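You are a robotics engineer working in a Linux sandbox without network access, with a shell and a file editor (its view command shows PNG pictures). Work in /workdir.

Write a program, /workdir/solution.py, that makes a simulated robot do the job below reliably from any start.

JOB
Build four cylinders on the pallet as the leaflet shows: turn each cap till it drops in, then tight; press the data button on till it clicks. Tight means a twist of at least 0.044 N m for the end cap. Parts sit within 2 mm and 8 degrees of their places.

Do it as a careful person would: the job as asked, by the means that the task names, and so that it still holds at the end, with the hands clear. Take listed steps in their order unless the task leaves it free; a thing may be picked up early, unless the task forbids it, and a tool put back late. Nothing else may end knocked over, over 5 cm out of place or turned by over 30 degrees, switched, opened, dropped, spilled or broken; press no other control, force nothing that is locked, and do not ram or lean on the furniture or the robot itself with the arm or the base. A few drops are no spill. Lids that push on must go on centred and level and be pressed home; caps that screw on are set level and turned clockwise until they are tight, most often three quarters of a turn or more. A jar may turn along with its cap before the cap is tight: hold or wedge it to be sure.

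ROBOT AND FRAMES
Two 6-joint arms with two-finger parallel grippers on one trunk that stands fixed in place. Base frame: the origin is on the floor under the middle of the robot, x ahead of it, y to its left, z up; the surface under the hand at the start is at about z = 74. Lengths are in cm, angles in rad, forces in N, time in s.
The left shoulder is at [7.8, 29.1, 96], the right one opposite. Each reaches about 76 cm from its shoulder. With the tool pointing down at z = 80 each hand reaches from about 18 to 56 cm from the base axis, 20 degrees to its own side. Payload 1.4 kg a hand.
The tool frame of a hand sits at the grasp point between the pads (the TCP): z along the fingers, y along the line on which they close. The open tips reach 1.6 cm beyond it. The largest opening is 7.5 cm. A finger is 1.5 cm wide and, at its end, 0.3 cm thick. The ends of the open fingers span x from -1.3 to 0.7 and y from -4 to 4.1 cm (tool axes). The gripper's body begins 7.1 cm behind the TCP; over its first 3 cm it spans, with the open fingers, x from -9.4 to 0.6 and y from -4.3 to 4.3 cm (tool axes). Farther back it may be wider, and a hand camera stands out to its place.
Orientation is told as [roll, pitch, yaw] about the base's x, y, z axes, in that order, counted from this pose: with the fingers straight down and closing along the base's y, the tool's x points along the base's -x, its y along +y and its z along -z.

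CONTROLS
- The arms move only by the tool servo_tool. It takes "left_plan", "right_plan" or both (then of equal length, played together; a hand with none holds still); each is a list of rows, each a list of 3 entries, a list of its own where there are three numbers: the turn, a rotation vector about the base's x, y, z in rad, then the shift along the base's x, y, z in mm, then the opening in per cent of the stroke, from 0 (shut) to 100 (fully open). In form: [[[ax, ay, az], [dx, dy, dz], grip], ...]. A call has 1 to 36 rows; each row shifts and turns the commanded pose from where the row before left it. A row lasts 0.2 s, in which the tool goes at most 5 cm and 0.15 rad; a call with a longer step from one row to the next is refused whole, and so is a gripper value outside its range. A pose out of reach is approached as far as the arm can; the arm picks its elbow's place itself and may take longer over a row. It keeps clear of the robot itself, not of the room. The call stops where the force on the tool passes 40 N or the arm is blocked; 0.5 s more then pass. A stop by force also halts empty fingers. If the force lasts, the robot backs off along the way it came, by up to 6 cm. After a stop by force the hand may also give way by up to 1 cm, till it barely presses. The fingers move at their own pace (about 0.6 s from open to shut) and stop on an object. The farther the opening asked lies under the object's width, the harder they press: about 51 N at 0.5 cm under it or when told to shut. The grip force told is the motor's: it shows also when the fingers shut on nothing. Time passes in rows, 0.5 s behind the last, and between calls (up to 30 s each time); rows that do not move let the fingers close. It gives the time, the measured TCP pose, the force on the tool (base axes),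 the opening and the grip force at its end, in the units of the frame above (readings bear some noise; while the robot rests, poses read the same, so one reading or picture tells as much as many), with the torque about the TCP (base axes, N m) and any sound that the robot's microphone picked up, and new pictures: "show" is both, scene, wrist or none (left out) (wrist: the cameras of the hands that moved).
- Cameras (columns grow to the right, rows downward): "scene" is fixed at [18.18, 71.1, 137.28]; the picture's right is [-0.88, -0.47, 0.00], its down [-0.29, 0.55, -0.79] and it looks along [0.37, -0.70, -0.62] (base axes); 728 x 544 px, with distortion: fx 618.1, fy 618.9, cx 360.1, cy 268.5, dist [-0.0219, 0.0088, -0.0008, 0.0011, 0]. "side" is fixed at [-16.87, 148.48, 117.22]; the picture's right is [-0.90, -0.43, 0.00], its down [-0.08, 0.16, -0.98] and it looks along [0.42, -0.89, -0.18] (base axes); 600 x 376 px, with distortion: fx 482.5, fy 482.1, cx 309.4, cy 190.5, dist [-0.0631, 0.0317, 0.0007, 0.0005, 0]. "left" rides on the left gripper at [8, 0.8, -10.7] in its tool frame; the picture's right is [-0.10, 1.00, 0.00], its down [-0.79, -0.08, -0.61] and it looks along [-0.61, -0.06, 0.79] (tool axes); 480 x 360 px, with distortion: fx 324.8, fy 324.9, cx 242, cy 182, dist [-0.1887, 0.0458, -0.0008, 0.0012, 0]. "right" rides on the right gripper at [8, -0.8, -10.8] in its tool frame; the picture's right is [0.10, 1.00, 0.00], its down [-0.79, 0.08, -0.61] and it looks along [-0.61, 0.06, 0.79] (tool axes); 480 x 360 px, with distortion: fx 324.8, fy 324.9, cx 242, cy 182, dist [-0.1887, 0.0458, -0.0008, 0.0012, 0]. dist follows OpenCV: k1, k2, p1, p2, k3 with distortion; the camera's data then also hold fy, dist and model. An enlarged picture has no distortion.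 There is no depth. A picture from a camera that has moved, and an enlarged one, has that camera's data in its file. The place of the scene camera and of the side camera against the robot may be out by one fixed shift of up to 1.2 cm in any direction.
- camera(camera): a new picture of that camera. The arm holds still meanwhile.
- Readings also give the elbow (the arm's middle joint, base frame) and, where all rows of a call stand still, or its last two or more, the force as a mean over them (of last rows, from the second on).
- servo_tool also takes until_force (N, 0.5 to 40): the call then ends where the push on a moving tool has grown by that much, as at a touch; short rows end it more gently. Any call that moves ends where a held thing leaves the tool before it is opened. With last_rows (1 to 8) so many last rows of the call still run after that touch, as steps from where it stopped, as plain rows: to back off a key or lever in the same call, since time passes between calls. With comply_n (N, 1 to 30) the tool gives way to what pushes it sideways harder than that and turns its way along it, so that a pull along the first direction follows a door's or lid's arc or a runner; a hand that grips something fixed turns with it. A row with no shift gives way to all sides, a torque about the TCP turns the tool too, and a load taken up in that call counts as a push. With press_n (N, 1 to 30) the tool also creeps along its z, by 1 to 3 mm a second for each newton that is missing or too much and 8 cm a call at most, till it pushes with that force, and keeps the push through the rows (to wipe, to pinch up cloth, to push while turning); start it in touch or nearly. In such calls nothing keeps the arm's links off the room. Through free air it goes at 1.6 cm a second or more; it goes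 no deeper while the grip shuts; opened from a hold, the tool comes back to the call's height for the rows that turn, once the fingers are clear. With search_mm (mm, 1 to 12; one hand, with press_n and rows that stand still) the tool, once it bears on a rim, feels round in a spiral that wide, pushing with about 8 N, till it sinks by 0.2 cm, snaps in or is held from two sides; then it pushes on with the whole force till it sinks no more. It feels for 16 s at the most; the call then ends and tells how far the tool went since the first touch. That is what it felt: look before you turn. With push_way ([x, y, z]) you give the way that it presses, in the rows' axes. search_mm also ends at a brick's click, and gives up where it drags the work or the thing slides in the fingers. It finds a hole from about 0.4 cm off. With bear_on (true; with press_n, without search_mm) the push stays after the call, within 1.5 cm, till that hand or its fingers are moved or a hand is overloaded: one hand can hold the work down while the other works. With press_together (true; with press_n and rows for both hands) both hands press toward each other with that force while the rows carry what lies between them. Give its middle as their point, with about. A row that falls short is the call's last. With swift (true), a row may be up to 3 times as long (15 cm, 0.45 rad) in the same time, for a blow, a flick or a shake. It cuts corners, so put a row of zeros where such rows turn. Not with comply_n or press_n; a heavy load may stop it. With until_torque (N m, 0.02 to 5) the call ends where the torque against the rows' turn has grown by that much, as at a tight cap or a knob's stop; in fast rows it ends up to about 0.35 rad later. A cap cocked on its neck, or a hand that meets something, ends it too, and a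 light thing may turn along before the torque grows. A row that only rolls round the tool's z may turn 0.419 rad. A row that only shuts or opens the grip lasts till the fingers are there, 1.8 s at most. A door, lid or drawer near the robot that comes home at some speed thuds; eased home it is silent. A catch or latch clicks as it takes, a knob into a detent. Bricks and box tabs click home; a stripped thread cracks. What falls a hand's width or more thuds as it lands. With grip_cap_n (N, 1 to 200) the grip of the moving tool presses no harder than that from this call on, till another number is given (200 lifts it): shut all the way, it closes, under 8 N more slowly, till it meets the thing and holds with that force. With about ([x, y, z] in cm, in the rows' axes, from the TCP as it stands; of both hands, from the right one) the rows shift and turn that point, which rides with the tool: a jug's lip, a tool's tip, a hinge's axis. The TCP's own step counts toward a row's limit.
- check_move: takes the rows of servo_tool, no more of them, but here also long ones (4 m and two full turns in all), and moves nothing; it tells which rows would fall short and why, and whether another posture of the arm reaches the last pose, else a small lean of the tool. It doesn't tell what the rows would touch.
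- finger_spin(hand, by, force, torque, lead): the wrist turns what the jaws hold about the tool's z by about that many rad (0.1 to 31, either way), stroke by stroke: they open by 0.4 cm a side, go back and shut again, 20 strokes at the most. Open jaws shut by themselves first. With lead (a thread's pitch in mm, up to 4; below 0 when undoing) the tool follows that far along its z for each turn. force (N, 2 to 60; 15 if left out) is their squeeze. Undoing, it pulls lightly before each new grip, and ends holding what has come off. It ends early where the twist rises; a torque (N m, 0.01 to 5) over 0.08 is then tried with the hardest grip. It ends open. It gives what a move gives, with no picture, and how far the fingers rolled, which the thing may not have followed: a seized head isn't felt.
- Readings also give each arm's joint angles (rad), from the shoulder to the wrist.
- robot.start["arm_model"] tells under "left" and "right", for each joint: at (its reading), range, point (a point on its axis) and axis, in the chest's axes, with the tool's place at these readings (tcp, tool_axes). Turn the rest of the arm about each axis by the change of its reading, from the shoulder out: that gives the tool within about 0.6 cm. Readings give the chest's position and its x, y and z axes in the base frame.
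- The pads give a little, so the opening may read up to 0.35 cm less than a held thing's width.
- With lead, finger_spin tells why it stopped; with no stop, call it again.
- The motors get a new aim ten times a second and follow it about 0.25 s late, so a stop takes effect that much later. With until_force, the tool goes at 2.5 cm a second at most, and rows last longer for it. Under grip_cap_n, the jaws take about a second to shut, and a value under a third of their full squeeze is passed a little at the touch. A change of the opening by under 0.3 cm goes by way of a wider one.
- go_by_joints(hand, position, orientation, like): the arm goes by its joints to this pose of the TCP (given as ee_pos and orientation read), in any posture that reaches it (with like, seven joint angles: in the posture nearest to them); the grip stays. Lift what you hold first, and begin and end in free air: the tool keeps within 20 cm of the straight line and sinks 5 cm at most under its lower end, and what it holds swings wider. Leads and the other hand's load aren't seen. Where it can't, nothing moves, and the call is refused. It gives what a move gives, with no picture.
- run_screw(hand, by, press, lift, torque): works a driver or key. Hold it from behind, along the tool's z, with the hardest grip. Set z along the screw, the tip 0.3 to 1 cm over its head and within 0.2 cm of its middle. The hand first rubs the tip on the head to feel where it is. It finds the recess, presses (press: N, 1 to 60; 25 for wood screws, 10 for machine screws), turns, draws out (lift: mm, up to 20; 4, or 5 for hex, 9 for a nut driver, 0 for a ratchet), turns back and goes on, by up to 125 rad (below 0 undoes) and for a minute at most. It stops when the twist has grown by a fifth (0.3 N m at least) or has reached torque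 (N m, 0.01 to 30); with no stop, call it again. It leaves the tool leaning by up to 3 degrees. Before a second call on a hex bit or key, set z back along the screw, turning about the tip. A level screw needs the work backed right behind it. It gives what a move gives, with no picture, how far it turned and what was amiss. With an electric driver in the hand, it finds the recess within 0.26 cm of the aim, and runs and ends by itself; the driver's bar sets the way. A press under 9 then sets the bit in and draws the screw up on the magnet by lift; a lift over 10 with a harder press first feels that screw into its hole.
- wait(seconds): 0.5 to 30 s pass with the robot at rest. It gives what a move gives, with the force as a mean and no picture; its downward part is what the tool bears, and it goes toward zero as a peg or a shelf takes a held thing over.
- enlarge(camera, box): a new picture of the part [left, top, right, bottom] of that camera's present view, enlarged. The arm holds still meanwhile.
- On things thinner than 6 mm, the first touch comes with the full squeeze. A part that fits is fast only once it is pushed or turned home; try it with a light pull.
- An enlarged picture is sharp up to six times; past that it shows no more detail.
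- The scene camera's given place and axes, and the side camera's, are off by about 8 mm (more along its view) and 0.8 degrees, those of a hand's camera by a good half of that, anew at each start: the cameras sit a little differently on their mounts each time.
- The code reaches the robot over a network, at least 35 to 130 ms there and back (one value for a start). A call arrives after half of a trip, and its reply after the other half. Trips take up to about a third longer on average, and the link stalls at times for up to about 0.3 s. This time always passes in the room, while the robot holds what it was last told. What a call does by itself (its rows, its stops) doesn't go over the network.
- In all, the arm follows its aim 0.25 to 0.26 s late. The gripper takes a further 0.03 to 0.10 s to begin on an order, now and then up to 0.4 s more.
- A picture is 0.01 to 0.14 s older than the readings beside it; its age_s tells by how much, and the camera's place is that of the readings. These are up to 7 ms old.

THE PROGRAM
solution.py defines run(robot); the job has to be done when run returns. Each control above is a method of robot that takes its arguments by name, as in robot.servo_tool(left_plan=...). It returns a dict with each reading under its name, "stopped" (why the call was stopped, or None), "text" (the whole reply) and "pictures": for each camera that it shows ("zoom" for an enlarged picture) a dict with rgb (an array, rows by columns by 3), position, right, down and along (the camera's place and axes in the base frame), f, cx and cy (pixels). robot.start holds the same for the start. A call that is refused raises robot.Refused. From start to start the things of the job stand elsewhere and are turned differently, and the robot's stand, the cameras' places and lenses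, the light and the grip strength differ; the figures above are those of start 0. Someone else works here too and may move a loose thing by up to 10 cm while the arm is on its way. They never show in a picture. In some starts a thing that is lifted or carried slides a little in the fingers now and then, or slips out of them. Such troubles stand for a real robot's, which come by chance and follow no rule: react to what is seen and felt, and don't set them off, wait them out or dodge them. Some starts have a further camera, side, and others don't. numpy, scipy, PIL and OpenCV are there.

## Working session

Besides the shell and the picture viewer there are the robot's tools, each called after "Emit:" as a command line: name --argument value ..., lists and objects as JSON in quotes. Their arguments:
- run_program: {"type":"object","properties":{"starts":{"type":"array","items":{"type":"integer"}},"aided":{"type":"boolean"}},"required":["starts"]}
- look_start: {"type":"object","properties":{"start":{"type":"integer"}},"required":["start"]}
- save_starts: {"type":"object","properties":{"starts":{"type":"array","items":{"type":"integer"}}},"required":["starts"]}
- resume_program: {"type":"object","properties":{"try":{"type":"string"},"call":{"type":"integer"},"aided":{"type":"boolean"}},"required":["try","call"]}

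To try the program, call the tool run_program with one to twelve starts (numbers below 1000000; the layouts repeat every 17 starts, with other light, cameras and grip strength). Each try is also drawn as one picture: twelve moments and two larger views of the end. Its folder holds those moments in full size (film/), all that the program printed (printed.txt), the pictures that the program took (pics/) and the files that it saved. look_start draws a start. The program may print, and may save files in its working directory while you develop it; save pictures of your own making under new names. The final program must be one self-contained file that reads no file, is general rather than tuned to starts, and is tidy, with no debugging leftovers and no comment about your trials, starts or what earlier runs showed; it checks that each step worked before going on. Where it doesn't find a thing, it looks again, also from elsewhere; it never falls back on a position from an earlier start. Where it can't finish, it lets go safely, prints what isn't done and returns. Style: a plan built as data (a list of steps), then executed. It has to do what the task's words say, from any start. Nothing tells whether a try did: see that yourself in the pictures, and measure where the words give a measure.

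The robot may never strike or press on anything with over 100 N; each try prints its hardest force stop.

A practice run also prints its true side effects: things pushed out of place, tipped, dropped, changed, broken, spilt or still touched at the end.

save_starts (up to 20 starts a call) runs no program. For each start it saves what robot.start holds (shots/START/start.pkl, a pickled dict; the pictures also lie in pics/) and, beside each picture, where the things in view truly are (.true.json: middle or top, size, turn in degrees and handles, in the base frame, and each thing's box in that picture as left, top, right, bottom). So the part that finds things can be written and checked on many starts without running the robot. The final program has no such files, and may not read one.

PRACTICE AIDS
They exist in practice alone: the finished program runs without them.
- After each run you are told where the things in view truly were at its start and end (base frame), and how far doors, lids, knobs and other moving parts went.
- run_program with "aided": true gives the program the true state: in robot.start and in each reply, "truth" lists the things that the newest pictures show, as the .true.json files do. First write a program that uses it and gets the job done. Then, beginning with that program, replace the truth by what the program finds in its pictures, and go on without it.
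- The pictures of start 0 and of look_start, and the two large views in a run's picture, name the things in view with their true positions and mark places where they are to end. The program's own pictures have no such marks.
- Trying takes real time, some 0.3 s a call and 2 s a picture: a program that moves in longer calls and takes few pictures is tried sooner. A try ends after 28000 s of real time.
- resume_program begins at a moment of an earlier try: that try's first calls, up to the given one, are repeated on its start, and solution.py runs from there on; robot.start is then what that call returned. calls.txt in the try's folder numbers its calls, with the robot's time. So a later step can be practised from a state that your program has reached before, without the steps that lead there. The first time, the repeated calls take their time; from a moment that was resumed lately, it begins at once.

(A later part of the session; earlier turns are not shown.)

```bash
cd /workdir && sed -n 28,150p src/b_vision.py | head -130; cat dev.py; cat st.py sm.py; ls runs | tail -12
```

```text
    def shows(self, pixels, margin=4.0):
        return ((pixels > margin) & (pixels < self.size - 1 - margin)).all(-1)

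    def colours(self):
        """Hue (degrees, -60 to 300), saturation and value, with the colour cast taken out."""
        if self.tones is None:
            rgb = cv2.GaussianBlur(self.rgb, (0, 0), 0.7)
            few = rgb[::4, ::4].reshape(-1, 3)
            grey = few[(np.ptp(few, axis=1) < 0.16 * few.max(1)) & (few.max(1) > 90)]
            if len(grey) > 200:
                cast = np.median(grey, 0)
                rgb = rgb * np.clip(cast.mean() / cast, 0.94, 1.06).astype(np.float32)
            hue, saturation, value = cv2.split(cv2.cvtColor(rgb, cv2.COLOR_RGB2HSV))
            self.tones = (hue + 60) % 360 - 60, saturation, value
        return self.tones

    def wire(self, point):
        """A picture in which brass wire near the point stands out as ridges."""
        hue, saturation, _ = self.colours()
        brass = 100 * np.exp(-((hue - 40) / 12) ** 4) * np.clip(saturation / 0.45, 0, 1) ** 2
        thick = max(0.028 * self.scale(point), 0.7)
        return cv2.GaussianBlur(brass, (0, 0), thick) - cv2.GaussianBlur(brass, (0, 0), 2.5 * thick)

    def from_above(self, xs, ys, z):
        """The picture laid flat on a level plane: rows along x, columns along y."""
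        grid = np.stack(np.broadcast_arrays(xs[:, None], ys[None, :], z), -1)
        pixels = self.project(grid)
        return sample(self.rgb, pixels), self.shows(pixels)


def sample(image, pixels):
    pixels = np.clip(pixels, -1e4, 1e4).astype(np.float32)
    return cv2.remap(image, pixels[..., 0], pixels[..., 1], cv2.INTER_LINEAR,
                     borderMode=cv2.BORDER_REPLICATE)


def visible_part(shot, outline, pose, solids):
    """The samples that the shot shows: their points, pixels, outward normals and cues."""
    points = pose @ outline[:, :3]
    pixels = shot.project(points)
    along = unit(shot.project(points + 0.01 * outline[:, 3:6] @ pose.R.T) - pixels)
    normals = along[:, ::-1] * [1, -1]
    outward = shot.project(points + 0.01 * outline[:, 6:9] @ pose.R.T) - pixels
    normals *= np.where((outward * normals).sum(1) < 0, -1, 1)[:, None]
    keep = shot.shows(pixels) & ~hidden(points, shot.camera.p, solids)
    return points[keep], pixels[keep], normals[keep], outline[keep, 9:]


def edge_strength(gradient, cues):
    """How well colour gradients [sample, place, rgb] match the samples' cues."""
    return np.where(cues.any(1)[:, None], (gradient * cues[:, None]).sum(2),
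                    0.8 * np.linalg.norm(gradient, axis=2))


def nearest_edges(image, pixels, normals, cues, reach):
    """How far along each normal the best edge (in a grey picture: ridge) lies; NaN for none."""
    steps = np.arange(-np.ceil(reach) - 3, np.ceil(reach) + 3.1, 0.5)
    across = pixels[:, None] + steps[None, :, None] * normals[:, None]
    along = (normals[:, ::-1] * [1, -1])[:, None]
    profile = sum(sample(image, across + k * along) for k in (-1.5, 0.0, 1.5)) / 3
    if image.ndim == 2:
        strength = gaussian_filter1d(profile, 1.5, axis=1)
    else:
        strength = edge_strength(2 * gaussian_filter1d(profile, 2.0, axis=1, order=1), cues)
    before, here, after = strength[:, :-2], strength[:, 1:-1], strength[:, 2:]
    steps = steps[1:-1]
    peak = (here >= before) & (here > after) & (here > 1.6) & (np.abs(steps) <= reach)
    score = np.where(peak, np.sqrt(np.abs(here)) * np.exp(-1.5 * (steps / reach) ** 2), 0.0)
    best = np.arange(len(pixels)), score.argmax(1)
    bend = np.minimum(before[best] - 2 * here[best] + after[best], -1e-6)
    found = steps[best[1]] + 0.25 * (before[best] - after[best]) / bend
    return np.where(score[best] > 0, found, np.nan)


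@dataclass
class Match:
    """A fitted pose; `quality` is the share of the visible outline that lies on edges."""
    pose: Pose
    quality: float = 0.0
    samples: int = 0

    def good(self, least=0.55):
        return self.quality >= least and self.samples >= 25


def fit(views, start, prior, spread, reach):
    """Pulls outlines onto the edges in pictures.

    A view is (shot, image, outline_for(eye), solids_for(pose)). The pose is kept near the prior
    by `spread`: three lengths and three angles in the thing's own axes. `reach` is in cm.
    """
    pose, weight = start, np.asarray(spread, float) ** -2
    for share in (1.0, 1.0, 0.6, 0.4, 0.25, 0.0, 0.0, None):
        rows, misses, reaches = [], [], []
        for shot, image, outline_for, solids_for in views:
            points, pixels, normals, cues = visible_part(
                shot, outline_for(pose.inv() @ shot.camera.p), pose, solids_for(pose))
            if len(points) < 8:
                continue
            span = max(2.5, max((share or 0.0) * reach, 0.04) * shot.scale(pose.p))
            motions = [np.broadcast_to(a, points.shape) for a in pose.R.T]
            motions += [np.cross(a, points - pose.p) for a in pose.R.T]
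            rows.append(np.stack([((shot.project(points + 1e-3 * m) - pixels) * normals).sum(1)
                                  for m in motions], 1) * 1e3)
            misses.append(nearest_edges(image, pixels, normals, cues, span))
            reaches.append(np.full(len(points), span))
        if not rows:
            return Match(start)
        slopes, miss, span = np.vstack(rows), np.concatenate(misses), np.concatenate(reaches)
        found, miss = np.isfinite(miss), np.nan_to_num(miss)
        if share is None:
            return Match(pose, float((found & (np.abs(miss) < 0.45 * span)).mean()), len(miss))
        off = np.r_[(pose.p - prior.p) @ pose.R, rotvec(prior.R.T @ pose.R)]
        step = np.zeros(6)
        for tight in (1.0, 0.5, 0.33, 0.25):
            noise = np.maximum(tight * span, 0.7)
            trust = found / (1 + ((miss - slopes @ step) / noise) ** 2) ** 2 / noise ** 2
            trust *= min(1.0, 120 / len(miss))
            step = np.linalg.solve(slopes.T @ (slopes * trust[:, None]) + np.diag(weight),
                                   slopes.T @ (trust * miss) - weight * off)
        pose = pose @ Pose(step[:3], rot(step[3:]))



# ======================================================================= DEVELOPMENT ONLY
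import pickle, base64, time, sys
class Watchdog(BaseException): pass
class Dev:
    most = 300; longest = 1500; began = time.monotonic()
    calls = CALL0; t = 0.0; log = open("log.txt", "w"); snaps = {}; fits = []; robot = None; truth = None
def f2(v, n=2): return str(np.round(np.asarray(v, float), n).tolist()).replace(" ", "")
def say(*a, loud=False):
    line = f"[{Dev.calls} {Dev.t:.0f}s] " + " ".join(f2(x) if isinstance(x, (np.ndarray, float, np.floating)) else str(x) for x in a)
    Dev.log.write(line + "\n"); Dev.log.flush()
    if loud: print(line)
class Logged:
    def __init__(s, robot): s.r = robot; s.start = robot.start; s.Refused = robot.Refused; Dev.truth = robot.start.get("truth")
    def __getattr__(s, name):
        def call(**kw):
            if Dev.calls - CALL0 > Dev.most or time.monotonic() - Dev.began > Dev.longest: raise Watchdog("WATCHDOG")
            r = getattr(s.r, name)(**kw); Dev.calls += 1; Dev.t = r.get("t", Dev.t); Dev.truth = r.get("truth", Dev.truth)
            for h in ("left", "right"):
                if h + "_plan" in kw or kw.get("hand") == h:
                    p = kw.get(h + "_plan", [[[0] * 3] * 3]); extra = [l for l in r["text"].split("\n") if not l.startswith(("t:", "left_", "right_", "chest", "left j", "right j", "truth"))]
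                    say("   ", h[0], len(p), "d", np.sum([x[1] for x in p], 0) / 10, "w", np.sum([x[0] for x in p], 0), "->", f2(r[h + "_ee_pos"]), "F", f2(r.get(h + "_mean force", r[h + "_force"]), 1), "T", f2(r[h + "_wrist_torque"]),
                        "g", r[h + "_grip_width"], r[h + "_grasp_force"], {k: v for k, v in kw.items() if "plan" not in k} or "", " | ".join(extra)[:400])
            if name == "enlarge": r["pictures"]["zoom"]["call"] = Dev.calls
            return r
        return call
_shot_init = Shot.__init__
def _si(s, picture, camera): _shot_init(s, picture, camera); s.call = picture.get("call", 0)
Shot.__init__ = _si
def overlay(shot, name, *items, k=2):
    im = cv2.resize(shot.rgb, None, fx=k, fy=k).astype(np.uint8)[:, :, ::-1].copy()
    for outline, pose, solids, image in items:
        pts, px, n, c = visible_part(shot, outline, pose, solids)
        if len(px):
            d = nearest_edges(shot.rgb if image is None else image, px, n, c, 2.5)
            for a, e in zip(px, d): cv2.circle(im, tuple(int(q) for q in (a * k + (k - 1) / 2).round()), k, (255, 255, 0) if abs(e) < 1.1 else (255, 0, 255), -1)
    cv2.imwrite(f"o{shot.call:03d}_{name}.jpg", im)
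_fit_part, _fit_pallet = fit_part, fit_pallet
def fit_part(shot, kind, guess, spread, radius, solids=()):
    m = _fit_part(shot, kind, guess, spread, radius, solids)
    say("  fit", shot.call, kind.name, m.pose.p, "moved", m.pose.p - guess.p, "tilt", f2(np.degrees(m.pose.axis[:2]), 1), "q", m.quality, m.samples)
    Dev.fits.append(dict(call=shot.call, kind=kind.name, cam=(shot.camera.p, shot.camera.R), pose=(m.pose.p, m.pose.R), guess=(guess.p, guess.R), spread=spread, radius=radius, solids=list(solids), q=m.quality))
    if OVERLAYS: overlay(shot, kind.name.replace(" ", "_"), (kind.outline(m.pose.inv() @ shot.camera.p), m.pose, kind.solids(m.pose) + list(solids), None if kind.edges else shot.wire(m.pose.p)))
    return m
def fit_pallet(shots, filled, guess, spread, reach, solids=()):
    m = _fit_pallet(shots, filled, guess, spread, reach, solids); shot = shots[0]
    say("  fit", shot.call, "pallet", m.pose.p, "moved", m.pose.p - guess.p, "yaw", np.degrees(bearing(m.pose.R[:, 0])), "tilt", f2(np.degrees(m.pose.axis[:2]), 1), "q", m.quality, m.samples)
    Dev.fits.append(dict(call=shot.call, kind="pallet", cam=(shot.camera.p, shot.camera.R), pose=(m.pose.p, m.pose.R), guess=(guess.p, guess.R), spread=spread, radius=reach, solids=list(solids), q=m.quality, filled=[[k.name for k in f] for f in filled]))
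    if OVERLAYS: overlay(shot, "pallet", (pallet_outline(filled, m.pose.inv() @ shot.camera.p), m.pose, pallet_solids(m.pose, filled) + list(solids), None))
    return m
def _pack(o):
    if isinstance(o, Kind): return ("K", o.name)
    if isinstance(o, Hand): return int(o.name == "right")
    if isinstance(o, Pose): return ("P", o.p, o.R)
    if isinstance(o, list): return [_pack(x) for x in o]
    if isinstance(o, tuple): return ("T", [_pack(x) for x in o])
    if isinstance(o, dict): return {k: _pack(v) for k, v in o.items() if k not in ("robot", "reply", "hands", "scene") and not callable(v)}
    if o.__class__.__name__ == "Loose": return ("L", _pack(dict(o.__dict__)))
    return o
def _unpack(o):
    if isinstance(o, tuple):
        if o[0] == "K": return next(k for k in KINDS if k.name == o[1])
        if o[0] == "P": return Pose(o[1], o[2])
        if o[0] == "L": return Loose(**_unpack(o[1]))
        return tuple(_unpack(x) for x in o[1])
    if isinstance(o, list): return [_unpack(x) for x in o]
    if isinstance(o, dict): return {k: _unpack(v) for k, v in o.items()}
    return o
def snap(job, label=""):
    Dev.snaps[Dev.calls] = (label, _pack(dict(job.__dict__)), [_pack(dict(h.__dict__)) for h in job.hands], _pack(dict(job.scene.__dict__))); say("SNAP", label)
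    pickle.dump(Dev.snaps, open("snaps.pkl", "wb")); pickle.dump(Dev.fits, open("fits.pkl", "wb"))
def restore(cls, robot):
    label, j, hs, sc = pickle.loads(base64.b64decode(STATE))
    job = cls.__new__(cls); job.__dict__.update(_unpack(j)); job.hands = []
    for d in hs:
        h = Hand.__new__(Hand); h.__dict__.update(_unpack(d)); h.robot = robot; job.hands.append(h)
    job.scene = Eye.__new__(Eye); job.scene.__dict__.update(_unpack(sc)); job.scene.robot = robot
    job.busy = None if job.busy is None else job.hands[job.busy]
    r = robot.r.wait(seconds=0.5); Dev.calls += 1
    for h in job.hands: h.note(r)
    return job, label
def things():
    T = Dev.truth or []; return T['things'] if isinstance(T, dict) else T
def tr(near):
    return ' '.join(f"{t['name'].split()[-1]} z{t['centre'][2]} y{t['yaw']:.0f} t{t['tilt']}" for t in things() if norm(np.array(t['centre'][:2]) - near[:2]) < 2.9 and t['centre'][2] > 77 and ('cap' in t['name'] or 'barrel' in t['name']))
def extra(h): return ' | '.join(l for l in h.reply['text'].split('\n') if not l.startswith(("t:", "left_", "right_", "chest", "left j", "right j", "truth")))[:250]
_level = Hand.level
def _lv(h, seen, z):
    r = _level(h, seen, z); q = h.reply[h.name + "_joint angles"]
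    say("  level", h.name[0], "q", f2(q, 3), "skew", f2(np.degrees(rotvec(h.skew)), 2), "sag", h.sag, "P" if z == PLATE else "T"); return r
Hand.level = _lv
import sys,glob,re
for r in sys.argv[1].split(','):
  for d in sorted(glob.glob(f'/workdir/runs/{r}*')):
    out=[];cur=None
    for l in open(d+'/log.txt'):
        m=re.match(r'\[(\d+) \d+s\] (\S+) (.*)',l)
        if not m: continue
        if m[2]=='STEP':
            w=m[3].split(); cur=[f"{w[0]}:{w[1][:3]}@{m[1]}",0,[]]; out.append(cur)
        elif m[2]=='peck': cur[1]+=1
        elif m[2]=='inspect':
            v=re.search(r'\[(.*?)\] \[(.*?)\] (\S+) (\d+)',m[3]); cur[2].append(f"z{v[1].split(',')[2]}/t{max(abs(float(x)) for x in v[2].split(',')):.0f}/q{v[3]}/n{v[4]}")
        elif m[2]=='TROUBLE': cur[2].append('!!')
    print(d.split('/')[-1],' | '.join(f"{a} p{b} {' '.join(c[-3:] if '!!' not in c else c)}" for a,b,c in out))
import sys,glob,re
for r in sys.argv[1].split(','):
    pat=re.compile(sys.argv[2] if len(sys.argv)>2 else 'STEP|peck|inspect|pressed|turned|TROUBLE|real')
    for d in sorted(glob.glob(f'/workdir/runs/{r}*')):
        print(d)
        for l in open(d+'/log.txt'):
            if pat.search(l): print(re.sub(r' \d+s\]',']',l.rstrip())[:int(sys.argv[3]) if len(sys.argv)>3 else 170].replace('-bore barrel','').replace(' piston','P'))
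024_start1
025_start1
026_start1
027_start1
028_start1
029_start1
030_start1
030_start3
031_start1
031_start3
031_start5
031_start7
```

```bash
cd /workdir && head -32 src/b_vision.py; cat offline.py cal.py; cat cal1.py
```

```text
# -------------------------------------------------------------------------------------- seeing

class Shot:
    """An enlarged picture, which has no distortion, and the pose of the camera that took it."""

    def __init__(self, picture, camera):
        self.rgb = np.asarray(picture["rgb"], np.float32)
        self.camera = camera
        self.f = float(picture["f"])
        self.centre = np.array([picture["cx"], picture["cy"]], float)
        self.size = np.array(self.rgb.shape[1::-1])
        self.tones = None

    def project(self, points):
        seen = (np.asarray(points, float) - self.camera.p) @ self.camera.R
        return seen[..., :2] / np.maximum(seen[..., 2:], 1e-3) * self.f + self.centre

    def on_plane(self, pixel, z):
        """The point at height z that shows at the pixel; far away if the ray does not sink."""
        ray = self.camera.R @ np.r_[(np.asarray(pixel) - self.centre) / self.f, 1.0]
        return self.camera.p + ray * (z - self.camera.p[2]) / min(ray[2], -1e-3)

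    def scale(self, point):
        """Pixels to the cm at the point."""
        return self.f / max((point - self.camera.p) @ self.camera.axis, 1.0)

    def shows(self, pixels, margin=4.0):
        return ((pixels > margin) & (pixels < self.size - 1 - margin)).all(-1)

    def colours(self):
"""helpers to use src/ offline"""
import glob,json,pickle,os
src=''.join(open(f).read() for f in sorted(glob.glob('/workdir/src/[a-z]_*.py')))
exec(compile(src,'src','exec'))
def pic(run,n):
    f=glob.glob(f'{run}/pics/{n:03d}_*.json')[0]; p=json.load(open(f)); p['rgb']=cv2.imread(f[:-4]+'png')[:,:,::-1]; return p
def campose(p):
    u,_,v=np.linalg.svd(np.array([p[a] for a in ('right','down','along')]).T); return Pose(p['position'],u@v)
def draw(shot,outline,pose,solids=(),image=None,k=2):
    im=cv2.resize(shot.rgb,None,fx=k,fy=k).astype(np.uint8)[:,:,::-1].copy()
    pts,px,n,c=visible_part(shot,outline,pose,solids)
    if len(px):
        d=nearest_edges(shot.rgb if image is None else image,px,n,c,2.5)
        for a,e in zip(px,d): cv2.circle(im,tuple(int(q) for q in (a*k+(k-1)/2).round()),k,(255,255,0) if abs(e)<1.1 else (255,0,255),-1)
    return im
def rundir(r): return glob.glob(f'/workdir/runs/{r}*')[0]
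@functools.lru_cache(None)
def picmap(r):
    d=rundir(r); calls=[int(l.split()[0]) for l in open(d+'/calls.txt') if l.split()[-1]=='enlarge']; pics=sorted(glob.glob(d+'/pics/*_zoom.json'),key=lambda f:int(os.path.basename(f).split('_')[0]))
    return dict(zip(calls[::-1],pics[::-1]))
def shot_of(r,F):
    f=picmap(r)[F['call']]; p=json.load(open(f)); p['rgb']=cv2.imread(f[:-4]+'png')[:,:,::-1]; return Shot(p,Pose(*F['cam']))
def fits_of(r): return pickle.load(open(rundir(r)+'/fits.pkl','rb'))
KN={k.name:k for k in KINDS}
exec(open('offline.py').read())
SIZES.clear()
def joint(data,model,theta,free,iters=8,spans=None,verbose=True):
    """data: list of dict(shots,pose,solids(pose),spread,...); model(theta,item,eye)->outline,groups"""
    names=list(free); theta=dict(theta)
    for it in range(iters):
        A=np.zeros((len(names),)*2); b=np.zeros(len(names)); keep=[]; G={}
        for D in data:
            J=[];K=[];r=[];W=[];g=[]
            for shot in D['shots']:
                pose=D['pose']; eye=pose.inv()@shot.camera.p
                o,gr=model(theta,D,eye); o2=o.copy()
                pts=pose@o[:,:3]; px=shot.project(pts); m=shot.shows(px)&~hidden(pts,shot.camera.p,D['solids'](pose))
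                if m.sum()<5: continue
                pts,px,n,c=visible_part(shot,o[m],pose,[]); sc=shot.scale(pose.p)
                span=max(2.5,(spans or [.2,.15,.1,.07,.05,.05,.05,.05,.05,.05,.05,.05])[it]*sc)
                miss=nearest_edges(shot.rgb if D.get('image') is None else D['image'],px,n,c,span)
                mo=[np.broadcast_to(a,pts.shape) for a in pose.R.T]+[np.cross(a,pts-pose.p) for a in pose.R.T]
                J.append(np.stack([((shot.project(pts+1e-3*q)-px)*n).sum(1) for q in mo],1)*1e3)
                cols=[]
                for k in names:
                    t=dict(theta); t[k]+=1e-4; o3,_=model(t,D,eye)
                    cols.append(((shot.project(pose@o3[m,:3])-px)*n).sum(1)*1e4 if len(o3)==len(o) else np.zeros(len(px)))
                K.append(np.stack(cols,1)); ok=np.isfinite(miss); miss=np.nan_to_num(miss); noise=max(.3*span,.7)
                r.append(miss); W.append(ok/(1+(miss/noise)**2)**2/noise**2)
                for a,e,f in zip(np.array(gr)[m],miss,ok): G.setdefault(a,[]).append(e/sc if f else np.nan)
            J,K,r,W=np.vstack(J),np.vstack(K),np.concatenate(r),np.concatenate(W)
            H=J.T@(J*W[:,None])+np.diag(np.array(D['spread'],float)**-2); C=J.T@(K*W[:,None]); h=J.T@(W*r)
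            if 'prior' in D: h-=np.array(D['spread'],float)**-2*np.r_[(D['pose'].p-D['prior'].p)@D['pose'].R,rotvec(D['prior'].R.T@D['pose'].R)]
            Hi=np.linalg.inv(H); A+=K.T@(K*W[:,None])-C.T@Hi@C; b+=K.T@(W*r)-C.T@Hi@h; keep.append((D,Hi,C,h))
        d=np.linalg.solve(A+np.eye(len(names))*300,b)*(it>0)
        for k,v in zip(names,d): theta[k]+=v
        for D,Hi,C,h in keep: s=Hi@(h-C@d); D['pose']=D['pose']@Pose(s[:3],rot(s[3:]))
    sd=np.sqrt(np.diag(np.linalg.inv(A+np.eye(len(names))*30)))
    print(' '.join(f'{k}={theta[k]:.3f}±{e:.3f}' for k,e in zip(names,sd)))
    if verbose:
        for a,v in sorted(G.items()): v=np.array(v); print(f'  {a:12s} n={len(v):5d} found={np.isfinite(v).mean():.2f} med={np.nanmedian(v):+.3f} mad={np.nanmedian(np.abs(v-np.nanmedian(v))):.3f}')
    return theta
def cat(pieces): return np.vstack([p for _,p in pieces]),[n for n,p in pieces for _ in p]
def round_pieces(edges,eye,centre=(0,0,0)): return [(n,round_outline([e],eye,centre)) for n,e in edges]
def barrel_edges(t,k):
    w='W' if k is WIDE_BARREL else 'N'
    return [('flank',('flanks',t['R'],(0.2,2.3),ANY)),('bottom',('near',t['R'],t['zb'],ANY)),('far',('far',t['Rf'],2.5,ANY)),('near',('near',t['Rn'],t['zn'],ANY)),
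            ('boss'+w,('ring',t['boss'+w],t['zboss'],DARKER)),('bore'+w,('ring',t['bore'+w],t['zbore'],LIGHTER))]
TB=dict(R=2.0,zb=.03,Rf=1.99,Rn=2.0,zn=2.46,bossW=1.274,bossN=1.224,boreW=1.045,boreN=.836,zboss=2.31,zbore=2.28)
exec(open('cal.py').read())
data=[]
for r in ('028','029'):
    for F in fits_of(r):
        if 'barrel' in F['kind'] and F['q']>.7 and F['spread'][0]>.2 and F['call'] not in [d['call'] for d in data]:
            k=KN[F['kind']]; s=shot_of(r,F); p=Pose(*F['pose']); p=Pose(s.camera.p+(p.p-s.camera.p)/.98,p.R)
            data.append(dict(call=F['call'],kind=k,shots=[s],pose=p,solids=lambda pose,S=F['solids']:S,spread=[1,1,1,.1,.1,.01]))
print(len(data))
t=joint(data,lambda t,D,eye:cat(round_pieces(barrel_edges(t,D['kind']),eye)),TB,[k for k in TB if k!='R'])
```

```bash
cd /workdir && for s in 1 3 5 7; do awk '/STEP 11/{f=1} f' runs/031_start$s/log.txt | grep -E 'STEP|peck|hover|inspect|TROUBLE|grip' | cut -c1-150; echo; done
```

```text
[383 410s] STEP 11 spring at pocket 1
[390 428s]     l 6 d [0.0,0.0,0.0] w [0.0,0.0,0.0] -> [22.84,-5.92,77.04] F [0.3,-0.3,1.0] T [-0.02,0.0,-0.01] g 1.46 11.1 {'grip_cap_n': 8.0} 
[392 429s] grip [0.1,0.0,1.39] [-0.19,-0.0,-0.98] 1.46
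[396 433s] grip [0.09,-0.0,1.41] [-0.19,0.0,-0.98] 1.46
[399 437s] grip [0.09,0.0,1.41] [-0.19,-0.01,-0.98] 1.46
[399 437s] hover spring [0.16,0.47,0.57] [-0.08,-0.32]
[402 440s] grip [0.05,0.0,1.47] [-0.21,-0.01,-0.98] 1.46
[402 440s] peck spring [0.31,-0.14,0.19] [0.43,-0.59] barrel z78.7 y-162 t0
[405 443s] grip [0.04,0.0,1.48] [-0.22,-0.0,-0.98] 1.46
[405 443s] peck spring [0.05,-0.01,0.23] [-0.27,0.28] barrel z78.7 y-162 t0
[408 446s] grip [0.06,-0.0,1.44] [-0.21,-0.01,-0.98] 1.46
[408 446s] peck spring [-0.36,0.21,0.28] [0.33,-0.14] barrel z78.7 y-162 t0
[411 449s] grip [0.05,-0.0,1.45] [-0.21,0.0,-0.98] 1.46
[411 449s] peck spring [-0.3,0.1,-0.45] [0.24,0.33] barrel z78.7 y-162 t0
[416 453s] inspect spring [-0.02,-0.05,-0.05] [0.15,-2.46] 1.0 12 barrel z78.7 y-157 t0
[416 453s] TROUBLE the spring is not seen on its place
[425 468s] inspect spring [-0.02,-0.05,-0.03] [0.24,-2.14] 1.0 17 barrel z78.7 y-157 t0
[425 468s] TROUBLE the spring is not seen on its place

[573 536s] STEP 11 spring at pocket 1
[582 552s]     r 6 d [0.0,0.0,0.0] w [0.0,0.0,0.0] -> [55.84,-15.37,75.95] F [-0.4,-0.0,0.1] T [0.02,-0.02,0.03] g 1.48 8.7 {'grip_cap_n': 8.0} 
[584 554s] grip [0.17,-0.0,1.36] [-0.39,-0.0,-0.92] 1.48
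[588 558s] grip [0.19,-0.01,1.34] [-0.38,-0.0,-0.92] 1.48
[591 561s] grip [0.18,-0.01,1.34] [-0.38,-0.0,-0.93] 1.48
[591 561s] hover spring [-0.13,0.19,0.63] [-0.56,-0.19]
[594 564s] grip [0.15,-0.01,1.39] [-0.39,-0.0,-0.92] 1.48
[594 564s] peck spring [0.32,0.32,0.15] [-0.24,-0.18] barrel z78.7 y145 t0
[597 567s] grip [0.17,-0.01,1.34] [-0.39,-0.01,-0.92] 1.48
[597 567s] peck spring [-0.19,-0.21,0.23] [0.42,-0.3] barrel z78.7 y145 t0
[600 570s] grip [0.16,-0.01,1.36] [-0.39,-0.0,-0.92] 1.48
[600 570s] peck spring [0.05,-0.18,0.2] [-0.22,-0.21] barrel z78.7 y145 t0
[603 574s] grip [0.17,-0.01,1.36] [-0.39,-0.0,-0.92] 1.48
[603 574s] peck spring [-0.14,-0.17,0.21] [0.15,0.28] barrel z78.7 y145 t0
[606 577s] grip [0.16,-0.01,1.36] [-0.39,-0.0,-0.92] 1.48
[606 577s] peck spring [0.01,0.01,0.25] [-0.53,-0.55] barrel z78.7 y145 t0
[609 580s] grip [0.18,-0.01,1.32] [-0.39,-0.0,-0.92] 1.48
[609 580s] peck spring [-0.42,-0.34,0.26] [0.4,0.53] barrel z78.7 y145 t0
[612 583s] grip [0.17,-0.01,1.35] [-0.39,-0.0,-0.92] 1.48
[612 583s] peck spring [-0.22,-0.17,0.24] [-0.0,-0.04] barrel z78.7 y145 t0
[615 585s] grip [0.19,-0.01,1.31] [-0.39,0.0,-0.92] 1.47
[618 588s] grip [0.17,-0.01,1.35] [-0.39,0.0,-0.92] 1.47
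[618 588s] hover spring [0.17,0.16,1.66] [-1.24,-0.61]
[621 590s] grip [0.15,-0.01,1.37] [-0.39,0.0,-0.92] 1.47
[621 590s] peck spring [0.07,0.13,-0.44] [0.37,0.47] barrel z78.7 y145 t0
[626 595s] inspect spring [-0.02,0.04,0.21] [-0.58,-0.48] 0.95 40 barrel z78.7 y144 t0
[626 595s] STEP 12 spring at pocket 3
[633 608s]     r 6 d [0.0,0.0,0.0] w [0.0,0.0,0.0] -> [60.35,-14.92,76.17] F [-0.3,-0.3,0.3] T [-0.01,0.02,-0.02] g 1.45 8.7 {'grip_cap_n': 8.0} 
[635 610s] grip [0.43,-0.01,1.43] [-0.39,-0.0,-0.92] 1.45
[639 613s] grip [0.42,-0.01,1.47] [-0.39,-0.0,-0.92] 1.45
[642 618s] grip [0.41,-0.01,1.47] [-0.39,-0.0,-0.92] 1.45
[642 618s] hover spring [-0.17,0.15,0.58] [-0.31,0.04]
[645 620s] grip [0.4,-0.01,1.48] [-0.4,0.0,-0.92] 1.45
[645 620s] peck spring [0.3,0.31,0.2] [-0.5,-0.1] barrel z78.7 y-112 t0
[648 624s] grip [0.41,-0.01,1.48] [-0.4,0.0,-0.92] 1.45
[648 624s] peck spring [-0.1,-0.09,0.24] [0.24,-0.15] barrel z78.7 y-112 t0
[651 627s] grip [0.39,-0.0,1.51] [-0.4,0.01,-0.92] 1.45
[651 627s] peck spring [-0.18,-0.17,0.2] [0.02,-0.04] barrel z78.7 y-112 t0
[654 630s] grip [0.38,-0.0,1.52] [-0.4,0.0,-0.92] 1.45
[654 630s] peck spring [-0.19,-0.15,0.2] [0.19,-0.03] barrel z78.7 y-112 t0
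[657 633s] grip [0.39,-0.0,1.51] [-0.4,0.01,-0.92] 1.45
[657 633s] peck spring [-0.16,-0.1,0.2] [-0.25,-0.1] barrel z78.7 y-112 t0
[660 636s] grip [0.4,-0.0,1.5] [-0.4,0.01,-0.92] 1.45
[660 636s] peck spring [-0.25,-0.1,0.21] [0.22,0.19] barrel z78.7 y-112 t0
[663 640s] grip [0.4,-0.01,1.49] [-0.39,0.0,-0.92] 1.45
[663 640s] peck spring [-0.14,-0.04,0.22] [-0.22,-0.32] barrel z78.7 y-112 t0
[666 642s] grip [0.44,-0.01,1.44] [-0.4,0.0,-0.92] 1.45
[669 644s] grip [0.41,-0.01,1.48] [-0.4,0.0,-0.92] 1.45
[669 644s] hover spring [0.12,0.1,1.36] [-0.06,-0.26]
[672 647s] grip [0.41,-0.01,1.46] [-0.39,0.0,-0.92] 1.45
[672 647s] peck spring [0.14,0.02,0.08] [-1.06,-0.36] barrel z78.7 y-113 t0
[675 650s] grip [0.42,-0.01,1.45] [-0.41,-0.01,-0.91] 1.45
[675 650s] peck spring [-0.11,-0.1,-0.44] [1.01,0.34] barrel z78.7 y-113 t0
[680 654s] inspect spring [-0.01,-0.01,0.08] [0.55,0.93] 1.0 31 barrel z78.7 y-112 t0
[680 654s] STEP 13 spring at pocket 4
[689 675s]     l 6 d [0.0,0.0,0.0] w [0.0,0.0,0.0] -> [27.03,-20.47,77.33] F [0.1,-0.2,-0.1] T [-0.03,0.01,-0.05] g 1.49 10.7 {'grip_cap_n': 8.0} 
[691 676s] grip [-0.5,0.02,1.0] [-0.18,-0.01,-0.98] 1.49
[696 682s] grip [-0.49,0.01,1.03] [-0.18,-0.0,-0.98] 1.5
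[699 686s] grip [-0.52,0.01,1.06] [-0.18,-0.01,-0.98] 1.5
[699 686s] hover spring [0.4,0.34,0.61] [-0.01,-0.16]
[702 688s] grip [-0.55,0.01,1.09] [-0.16,-0.0,-0.99] 1.5
[702 688s] peck spring [0.14,-0.33,0.2] [-0.87,1.03] barrel z78.7 y147 t0
[705 692s] grip [-0.55,0.01,1.08] [-0.17,-0.01,-0.99] 1.5
[705 692s] peck spring [-0.22,0.12,0.24] [0.04,-0.43] barrel z78.7 y147 t0
[708 695s] grip [-0.56,0.01,1.09] [-0.16,-0.0,-0.99] 1.49
[708 695s] peck spring [-0.22,0.16,0.25] [-0.21,-0.09] barrel z78.7 y147 t0
[711 698s] grip [-0.56,0.01,1.1] [-0.17,-0.01,-0.99] 1.49
[711 698s] peck spring [-0.17,0.07,0.19] [0.22,0.07] barrel z78.8 y147 t0
[714 701s] grip [-0.55,0.02,1.09] [-0.17,-0.0,-0.99] 1.49
[714 701s] peck spring [0.1,0.1,0.15] [0.05,0.44] barrel z78.7 y148 t0
[717 705s] grip [-0.56,0.01,1.09] [-0.17,-0.01,-0.98] 1.49
[717 705s] peck spring [-0.12,0.24,0.26] [0.3,-0.75] barrel z78.7 y148 t0
[720 708s] grip [-0.5,0.02,1.11] [-0.14,-0.01,-0.99] 1.49
[720 708s] peck spring [-0.08,0.2,0.23] [-1.27,0.72] barrel z78.7 y148 t0
[723 710s] grip [-0.5,0.02,1.11] [-0.14,-0.01,-0.99] 1.49
[726 712s] grip [-0.47,0.02,1.08] [-0.15,-0.0,-0.99] 1.49
[726 712s] hover spring [0.14,-0.19,1.44] [-0.34,0.49]
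[729 715s] grip [-0.5,0.01,1.12] [-0.14,-0.0,-0.99] 1.49
[729 715s] peck spring [-0.01,-0.1,0.12] [-0.54,0.45] barrel z78.7 y148 t0
[732 718s] grip [-0.49,0.02,1.1] [-0.14,-0.0,-0.99] 1.49
[732 718s] peck spring [-0.07,0.01,0.02] [-0.03,0.17] barrel z78.7 y147 t0
[735 721s] grip [-0.47,0.02,1.07] [-0.13,-0.01,-0.99] 1.49
[735 721s] peck spring [-0.02,0.02,0.16] [-0.44,0.32] barrel z78.7 y147 t0
[738 724s] grip [-0.5,0.02,1.09] [-0.12,-0.0,-0.99] 1.49
[738 724s] peck spring [-0.07,0.04,0.03] [-0.17,0.16] barrel z78.7 y147 t0
[741 728s] grip [-0.47,0.01,1.07] [-0.12,-0.0,-0.99] 1.49
[741 728s] peck spring [-0.01,0.05,0.05] [0.25,-0.13] barrel z78.7 y147 t0
[744 731s] grip [-0.49,0.02,1.09] [-0.12,-0.01,-0.99] 1.49
[744 731s] peck spring [-0.07,0.08,0.02] [-0.12,-0.1] barrel z78.7 y148 t0
[747 734s] grip [-0.48,0.01,1.08] [-0.12,-0.01,-0.99] 1.49
[747 734s] peck spring [0.01,-0.01,0.17] [-0.59,0.14] barrel z78.7 y147 t0
[748 736s] TROUBLE the spring would not go in
[755 751s] grip [-0.45,0.02,1.03] [-0.13,-0.01,-0.99] 1.49
[766 766s]     l 6 d [0.0,0.0,0.0] w [0.0,0.0,0.0] -> [28.93,-10.4,76.96] F [-0.8,1.4,0.7] T [0.02,-0.01,0.01] g 1.46 10.9 {'grip_cap_n': 8.0} 
[768 767s] grip [0.09,0.02,1.44] [-0.2,-0.0,-0.98] 1.46
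[772 771s] grip [0.07,0.02,1.47] [-0.2,-0.01,-0.98] 1.46
[775 776s] grip [0.06,0.02,1.49] [-0.19,0.0,-0.98] 1.46
[775 776s] hover spring [0.02,0.45,0.43] [0.41,0.08]
[778 779s] grip [0.05,0.02,1.5] [-0.2,0.0,-0.98] 1.46
[778 779s] peck spring [0.32,-0.38,0.21] [-0.26,0.71] barrel z78.7 y147 t0
[781 782s] grip [0.08,0.02,1.47] [-0.2,-0.0,-0.98] 1.46
[781 782s] peck spring [-0.11,0.1,0.27] [-0.79,0.17] barrel z78.7 y147 t0
[784 786s] grip [0.05,0.02,1.5] [-0.2,-0.01,-0.98] 1.46
[784 786s] peck spring [-0.23,0.18,0.24] [-0.19,-0.8] barrel z78.7 y147 t0
[787 789s] grip [0.05,0.01,1.49] [-0.2,-0.0,-0.98] 1.46
[787 789s] peck spring [-0.18,0.09,0.09] [0.6,-0.2] barrel z78.7 y147 t0
[790 792s] grip [0.05,0.01,1.49] [-0.21,-0.0,-0.98] 1.46
[790 792s] peck spring [-0.13,0.12,0.1] [0.64,-0.45] barrel z78.7 y147 t0
[793 795s] grip [0.01,0.01,1.55] [-0.21,-0.0,-0.98] 1.46
[793 795s] peck spring [-0.01,0.08,-0.44] [0.06,-0.03] barrel z78.7 y147 t0
[798 800s] inspect spring [-0.09,0.05,1.74] [1.39,0.65] 0.28 160 barrel z80.6 y148 t3
[798 800s] TROUBLE the spring is not seen on its place

[440 411s] STEP 11 spring at pocket 1
[447 425s]     r 6 d [0.0,0.0,0.0] w [0.0,0.0,0.0] -> [38.45,-41.85,76.31] F [0.3,-0.1,0.3] T [0.01,0.03,-0.01] g 1.46 11.1 {'grip_cap_n': 8.0} 
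[449 426s] grip [0.14,-0.0,1.56] [-0.3,0.0,-0.96] 1.46
[451 430s] grip [0.14,0.0,1.55] [-0.29,0.0,-0.96] 1.46
[462 444s]     r 6 d [0.0,0.0,0.0] w [0.0,0.0,0.0] -> [34.14,-23.84,76.36] F [0.1,0.2,0.9] T [0.0,0.0,-0.03] g 1.46 11.2 {'grip_cap_n': 8.0} 
[464 445s] grip [0.17,-0.0,1.56] [-0.19,0.01,-0.98] 1.46
[468 449s] grip [0.18,-0.01,1.56] [-0.19,0.0,-0.98] 1.46
[471 452s] grip [0.16,0.0,1.58] [-0.19,0.01,-0.98] 1.46
[471 452s] hover spring [-0.07,-0.03,0.48] [-0.25,0.66]
[474 455s] grip [0.15,-0.0,1.6] [-0.22,0.01,-0.97] 1.47
[474 455s] peck spring [0.24,0.13,0.17] [1.37,1.12] barrel z78.7 y-172 t0
[477 458s] grip [0.18,-0.01,1.53] [-0.22,0.01,-0.98] 1.47
[477 458s] peck spring [-0.26,-0.31,-0.38] [0.7,-0.4] barrel z78.7 y-172 t0
[482 462s] inspect spring [-0.04,0.0,-0.01] [0.79,-0.86] 0.91 23 barrel z78.7 y-171 t0
[482 462s] TROUBLE the spring is not seen on its place
[499 482s] inspect spring [-0.12,-0.04,0.27] [-0.24,0.93] 1.0 46 barrel z78.7 y-171 t0
[499 482s] STEP 12 spring at pocket 3
[507 505s]     r 6 d [0.0,0.0,0.0] w [0.0,0.0,0.0] -> [46.9,3.84,76.3] F [0.4,-0.0,-0.3] T [-0.01,-0.01,0.02] g 1.47 10.9 {'grip_cap_n': 8.0} 
[509 506s] grip [-0.01,0.0,1.23] [-0.3,0.0,-0.96] 1.47
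[514 511s] grip [-0.01,-0.0,1.24] [-0.3,-0.0,-0.95] 1.47
[517 516s] grip [-0.01,-0.0,1.24] [-0.29,-0.0,-0.96] 1.47
[517 516s] hover spring [0.16,-0.04,0.7] [-0.78,-0.35]
[520 518s] grip [-0.02,0.0,1.25] [-0.29,-0.0,-0.96] 1.47
[520 518s] peck spring [0.25,-0.04,0.18] [-0.32,-0.06] barrel z78.7 y-177 t0
[523 521s] grip [-0.02,0.0,1.26] [-0.3,0.0,-0.96] 1.47
[523 521s] peck spring [-0.01,-0.07,0.23] [-0.15,0.43] barrel z78.7 y-177 t0
[526 524s] grip [-0.01,0.0,1.24] [-0.3,0.0,-0.95] 1.47
[526 524s] peck spring [-0.16,-0.12,0.25] [0.31,0.39] barrel z78.7 y-177 t0
[529 527s] grip [-0.04,0.0,1.28] [-0.3,0.0,-0.96] 1.47
[529 527s] peck spring [-0.33,-0.22,0.19] [-0.42,0.15] barrel z78.7 y-177 t0
[532 530s] grip [-0.02,-0.0,1.26] [-0.29,0.01,-0.96] 1.47
[532 530s] peck spring [-0.2,-0.14,0.22] [0.26,0.04] barrel z78.7 y-177 t0
[535 532s] grip [-0.02,0.0,1.26] [-0.29,0.01,-0.96] 1.47
[535 532s] peck spring [-0.22,-0.15,0.22] [-0.12,-0.09] barrel z78.7 y-178 t0
[538 535s] grip [-0.01,0.0,1.24] [-0.3,0.0,-0.95] 1.47
[538 535s] peck spring [-0.12,-0.06,0.24] [0.31,-0.13] barrel z78.7 y-177 t0
[541 537s] grip [-0.01,-0.0,1.24] [-0.31,-0.0,-0.95] 1.47
[544 540s] grip [-0.0,-0.0,1.23] [-0.31,-0.0,-0.95] 1.47
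[544 540s] hover spring [0.02,0.26,1.34] [-0.29,-0.46]
[547 542s] grip [-0.01,-0.0,1.22] [-0.32,0.0,-0.95] 1.47
[547 542s] peck spring [0.12,0.2,0.19] [0.09,0.25] barrel z78.7 y-177 t0
[550 545s] grip [-0.01,-0.0,1.23] [-0.32,0.0,-0.95] 1.47
[550 545s] peck spring [0.19,0.11,0.09] [-0.78,-0.07] barrel z78.7 y-177 t0
[553 548s] grip [-0.04,-0.0,1.26] [-0.31,-0.0,-0.95] 1.47
[553 548s] peck spring [-0.2,-0.28,0.22] [0.13,0.04] barrel z78.7 y-177 t0
[556 551s] grip [-0.03,-0.0,1.25] [-0.31,-0.01,-0.95] 1.47
[556 551s] peck spring [-0.14,-0.23,0.2] [0.34,-0.31] barrel z78.7 y-177 t0
[559 554s] grip [-0.03,0.0,1.25] [-0.31,-0.0,-0.95] 1.47
[559 554s] peck spring [-0.23,-0.18,0.22] [0.28,-0.11] barrel z78.7 y-177 t0
[562 557s] grip [-0.02,-0.0,1.25] [-0.31,-0.0,-0.95] 1.47
[562 557s] peck spring [-0.2,0.14,0.2] [-0.39,-0.21] barrel z78.7 y-177 t0
[565 560s] grip [-0.02,-0.0,1.24] [-0.31,0.0,-0.95] 1.47
[565 560s] peck spring [-0.34,-0.01,0.21] [-0.07,0.38] barrel z78.7 y-177 t0
[566 561s] TROUBLE the spring would not go in
[582 584s] grip [0.01,0.0,1.18] [-0.32,-0.0,-0.95] 1.47
[593 599s]     r 6 d [0.0,0.0,0.0] w [0.0,0.0,0.0] -> [31.53,7.79,76.76] F [0.3,0.7,0.4] T [-0.01,0.0,0.03] g 1.46 10.7 {'grip_cap_n': 8.0} 
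[595 600s] grip [0.13,-0.0,1.41] [-0.2,0.01,-0.98] 1.46
[600 605s] grip [0.12,-0.01,1.44] [-0.19,0.01,-0.98] 1.46
[603 609s] grip [0.14,-0.01,1.41] [-0.19,0.01,-0.98] 1.46
[603 609s] hover spring [0.04,0.01,0.7] [-0.59,-0.04]
[606 611s] grip [0.11,-0.01,1.46] [-0.18,0.01,-0.98] 1.46
[606 611s] peck spring [0.11,0.01,0.11] [-1.07,0.56] barrel z78.7 y-177 t0
[609 614s] grip [0.1,-0.01,1.45] [-0.18,0.0,-0.98] 1.46
[609 614s] peck spring [0.02,-0.05,0.11] [-0.64,-0.25] barrel z78.7 y-177 t0
[612 617s] grip [0.08,-0.0,1.48] [-0.17,0.01,-0.99] 1.46
[612 617s] peck spring [-0.06,-0.15,0.08] [-0.34,0.39] barrel z78.7 y-177 t0
[615 620s] grip [0.07,-0.0,1.47] [-0.17,0.01,-0.99] 1.46
[615 620s] peck spring [-0.12,0.04,0.07] [0.17,-0.36] barrel z78.7 y-177 t0
[618 623s] grip [0.06,0.0,1.48] [-0.18,0.02,-0.98] 1.46
[618 623s] peck spring [-0.08,-0.01,-0.56] [0.38,0.71] barrel z78.7 y-177 t0
[623 628s] inspect spring [-0.09,-0.04,0.21] [-0.2,0.38] 0.92 40 barrel z78.7 y-174 t0
[623 628s] STEP 13 spring at pocket 4
[630 640s]     r 6 d [0.0,0.0,0.0] w [0.0,0.0,0.0] -> [30.12,-34.06,76.38] F [0.5,-0.3,0.9] T [0.05,0.03,0.04] g 1.44 11.7 {'grip_cap_n': 8.0} 
[632 641s] grip [0.12,-0.0,1.59] [-0.2,0.0,-0.98] 1.44
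[636 645s] grip [0.11,-0.01,1.62] [-0.2,0.01,-0.98] 1.44
[639 649s] grip [0.13,-0.01,1.59] [-0.19,0.01,-0.98] 1.44
[639 649s] hover spring [0.16,-0.12,0.7] [-0.91,-0.17]
[642 652s] grip [0.13,-0.01,1.59] [-0.3,0.01,-0.96] 1.44
[642 652s] peck spring [0.16,0.07,0.23] [4.35,4.09] barrel z78.7 y169 t0
[645 655s] grip [0.11,-0.01,1.6] [-0.3,0.02,-0.95] 1.44
[645 655s] peck spring [0.18,0.14,0.11] [-0.62,-0.55] barrel z78.7 y169 t0
[648 658s] grip [0.08,-0.0,1.64] [-0.27,0.01,-0.96] 1.44
[648 658s] peck spring [-0.3,-0.36,0.19] [-0.52,-0.87] barrel z78.7 y171 t0
[651 661s] grip [0.08,-0.01,1.64] [-0.27,0.02,-0.96] 1.44
[651 661s] peck spring [-0.21,-0.15,0.21] [0.25,0.03] barrel z78.7 y171 t0
[654 664s] grip [0.11,-0.01,1.58] [-0.26,0.02,-0.96] 1.44
[654 664s] peck spring [-0.15,-0.1,0.23] [-0.15,-0.34] barrel z78.7 y171 t0
[657 667s] grip [0.11,-0.01,1.59] [-0.26,0.01,-0.97] 1.44
[657 667s] peck spring [-0.13,-0.09,0.22] [-0.23,-0.51] barrel z78.7 y171 t0
[660 670s] grip [0.1,-0.01,1.58] [-0.26,0.01,-0.97] 1.44
[660 670s] peck spring [0.16,0.19,0.2] [-0.8,-0.87] barrel z78.7 y171 t0
[663 672s] grip [0.11,-0.01,1.58] [-0.25,0.01,-0.97] 1.44
[666 674s] grip [0.11,-0.01,1.58] [-0.25,0.01,-0.97] 1.44
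[666 674s] hover spring [0.12,0.08,1.22] [-0.5,0.02]
[669 676s] grip [0.11,-0.0,1.58] [-0.34,0.01,-0.94] 1.44
[669 676s] peck spring [0.11,0.13,0.13] [3.38,3.34] barrel z78.7 y170 t0
[672 680s] grip [0.08,-0.0,1.6] [-0.34,0.02,-0.94] 1.44
[672 680s] peck spring [-0.12,-0.08,0.04] [0.08,0.4] barrel z78.7 y170 t0
[675 682s] grip [0.07,-0.0,1.62] [-0.35,0.02,-0.94] 1.44
[675 682s] peck spring [-0.07,-0.09,0.01] [0.3,0.48] barrel z78.7 y170 t0
[678 685s] grip [0.14,-0.0,1.5] [-0.39,0.01,-0.92] 1.44
[678 685s] peck spring [-0.06,-0.16,-0.3] [1.89,1.27] barrel z78.7 y170 t0
[683 690s] inspect spring [-0.09,-0.03,0.1] [0.13,-0.82] 0.87 31 barrel z78.7 y171 t0
[683 690s] STEP 14 spring at pocket 2
[688 696s] TROUBLE the spring was lost from sight
[731 732s]     r 6 d [0.0,0.0,0.0] w [0.0,0.0,0.0] -> [36.1,-22.03,76.35] F [1.1,0.3,0.3] T [0.03,0.03,0.06] g 1.46 8.7 {'grip_cap_n': 8.0} 
[733 733s] grip [0.15,0.0,1.55] [-0.2,0.0,-0.98] 1.46
[737 736s] grip [0.16,-0.0,1.57] [-0.2,0.0,-0.98] 1.46
[740 740s] grip [0.17,-0.0,1.54] [-0.19,0.0,-0.98] 1.46
[740 740s] hover spring [-0.02,0.16,0.69] [-0.55,-0.04]
[743 743s] TROUBLE the spring is not seen in the fingers

[374 387s] STEP 11 spring at pocket 1
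[377 392s] TROUBLE the spring stands elsewhere now
[387 411s] TROUBLE the spring stands elsewhere now
```

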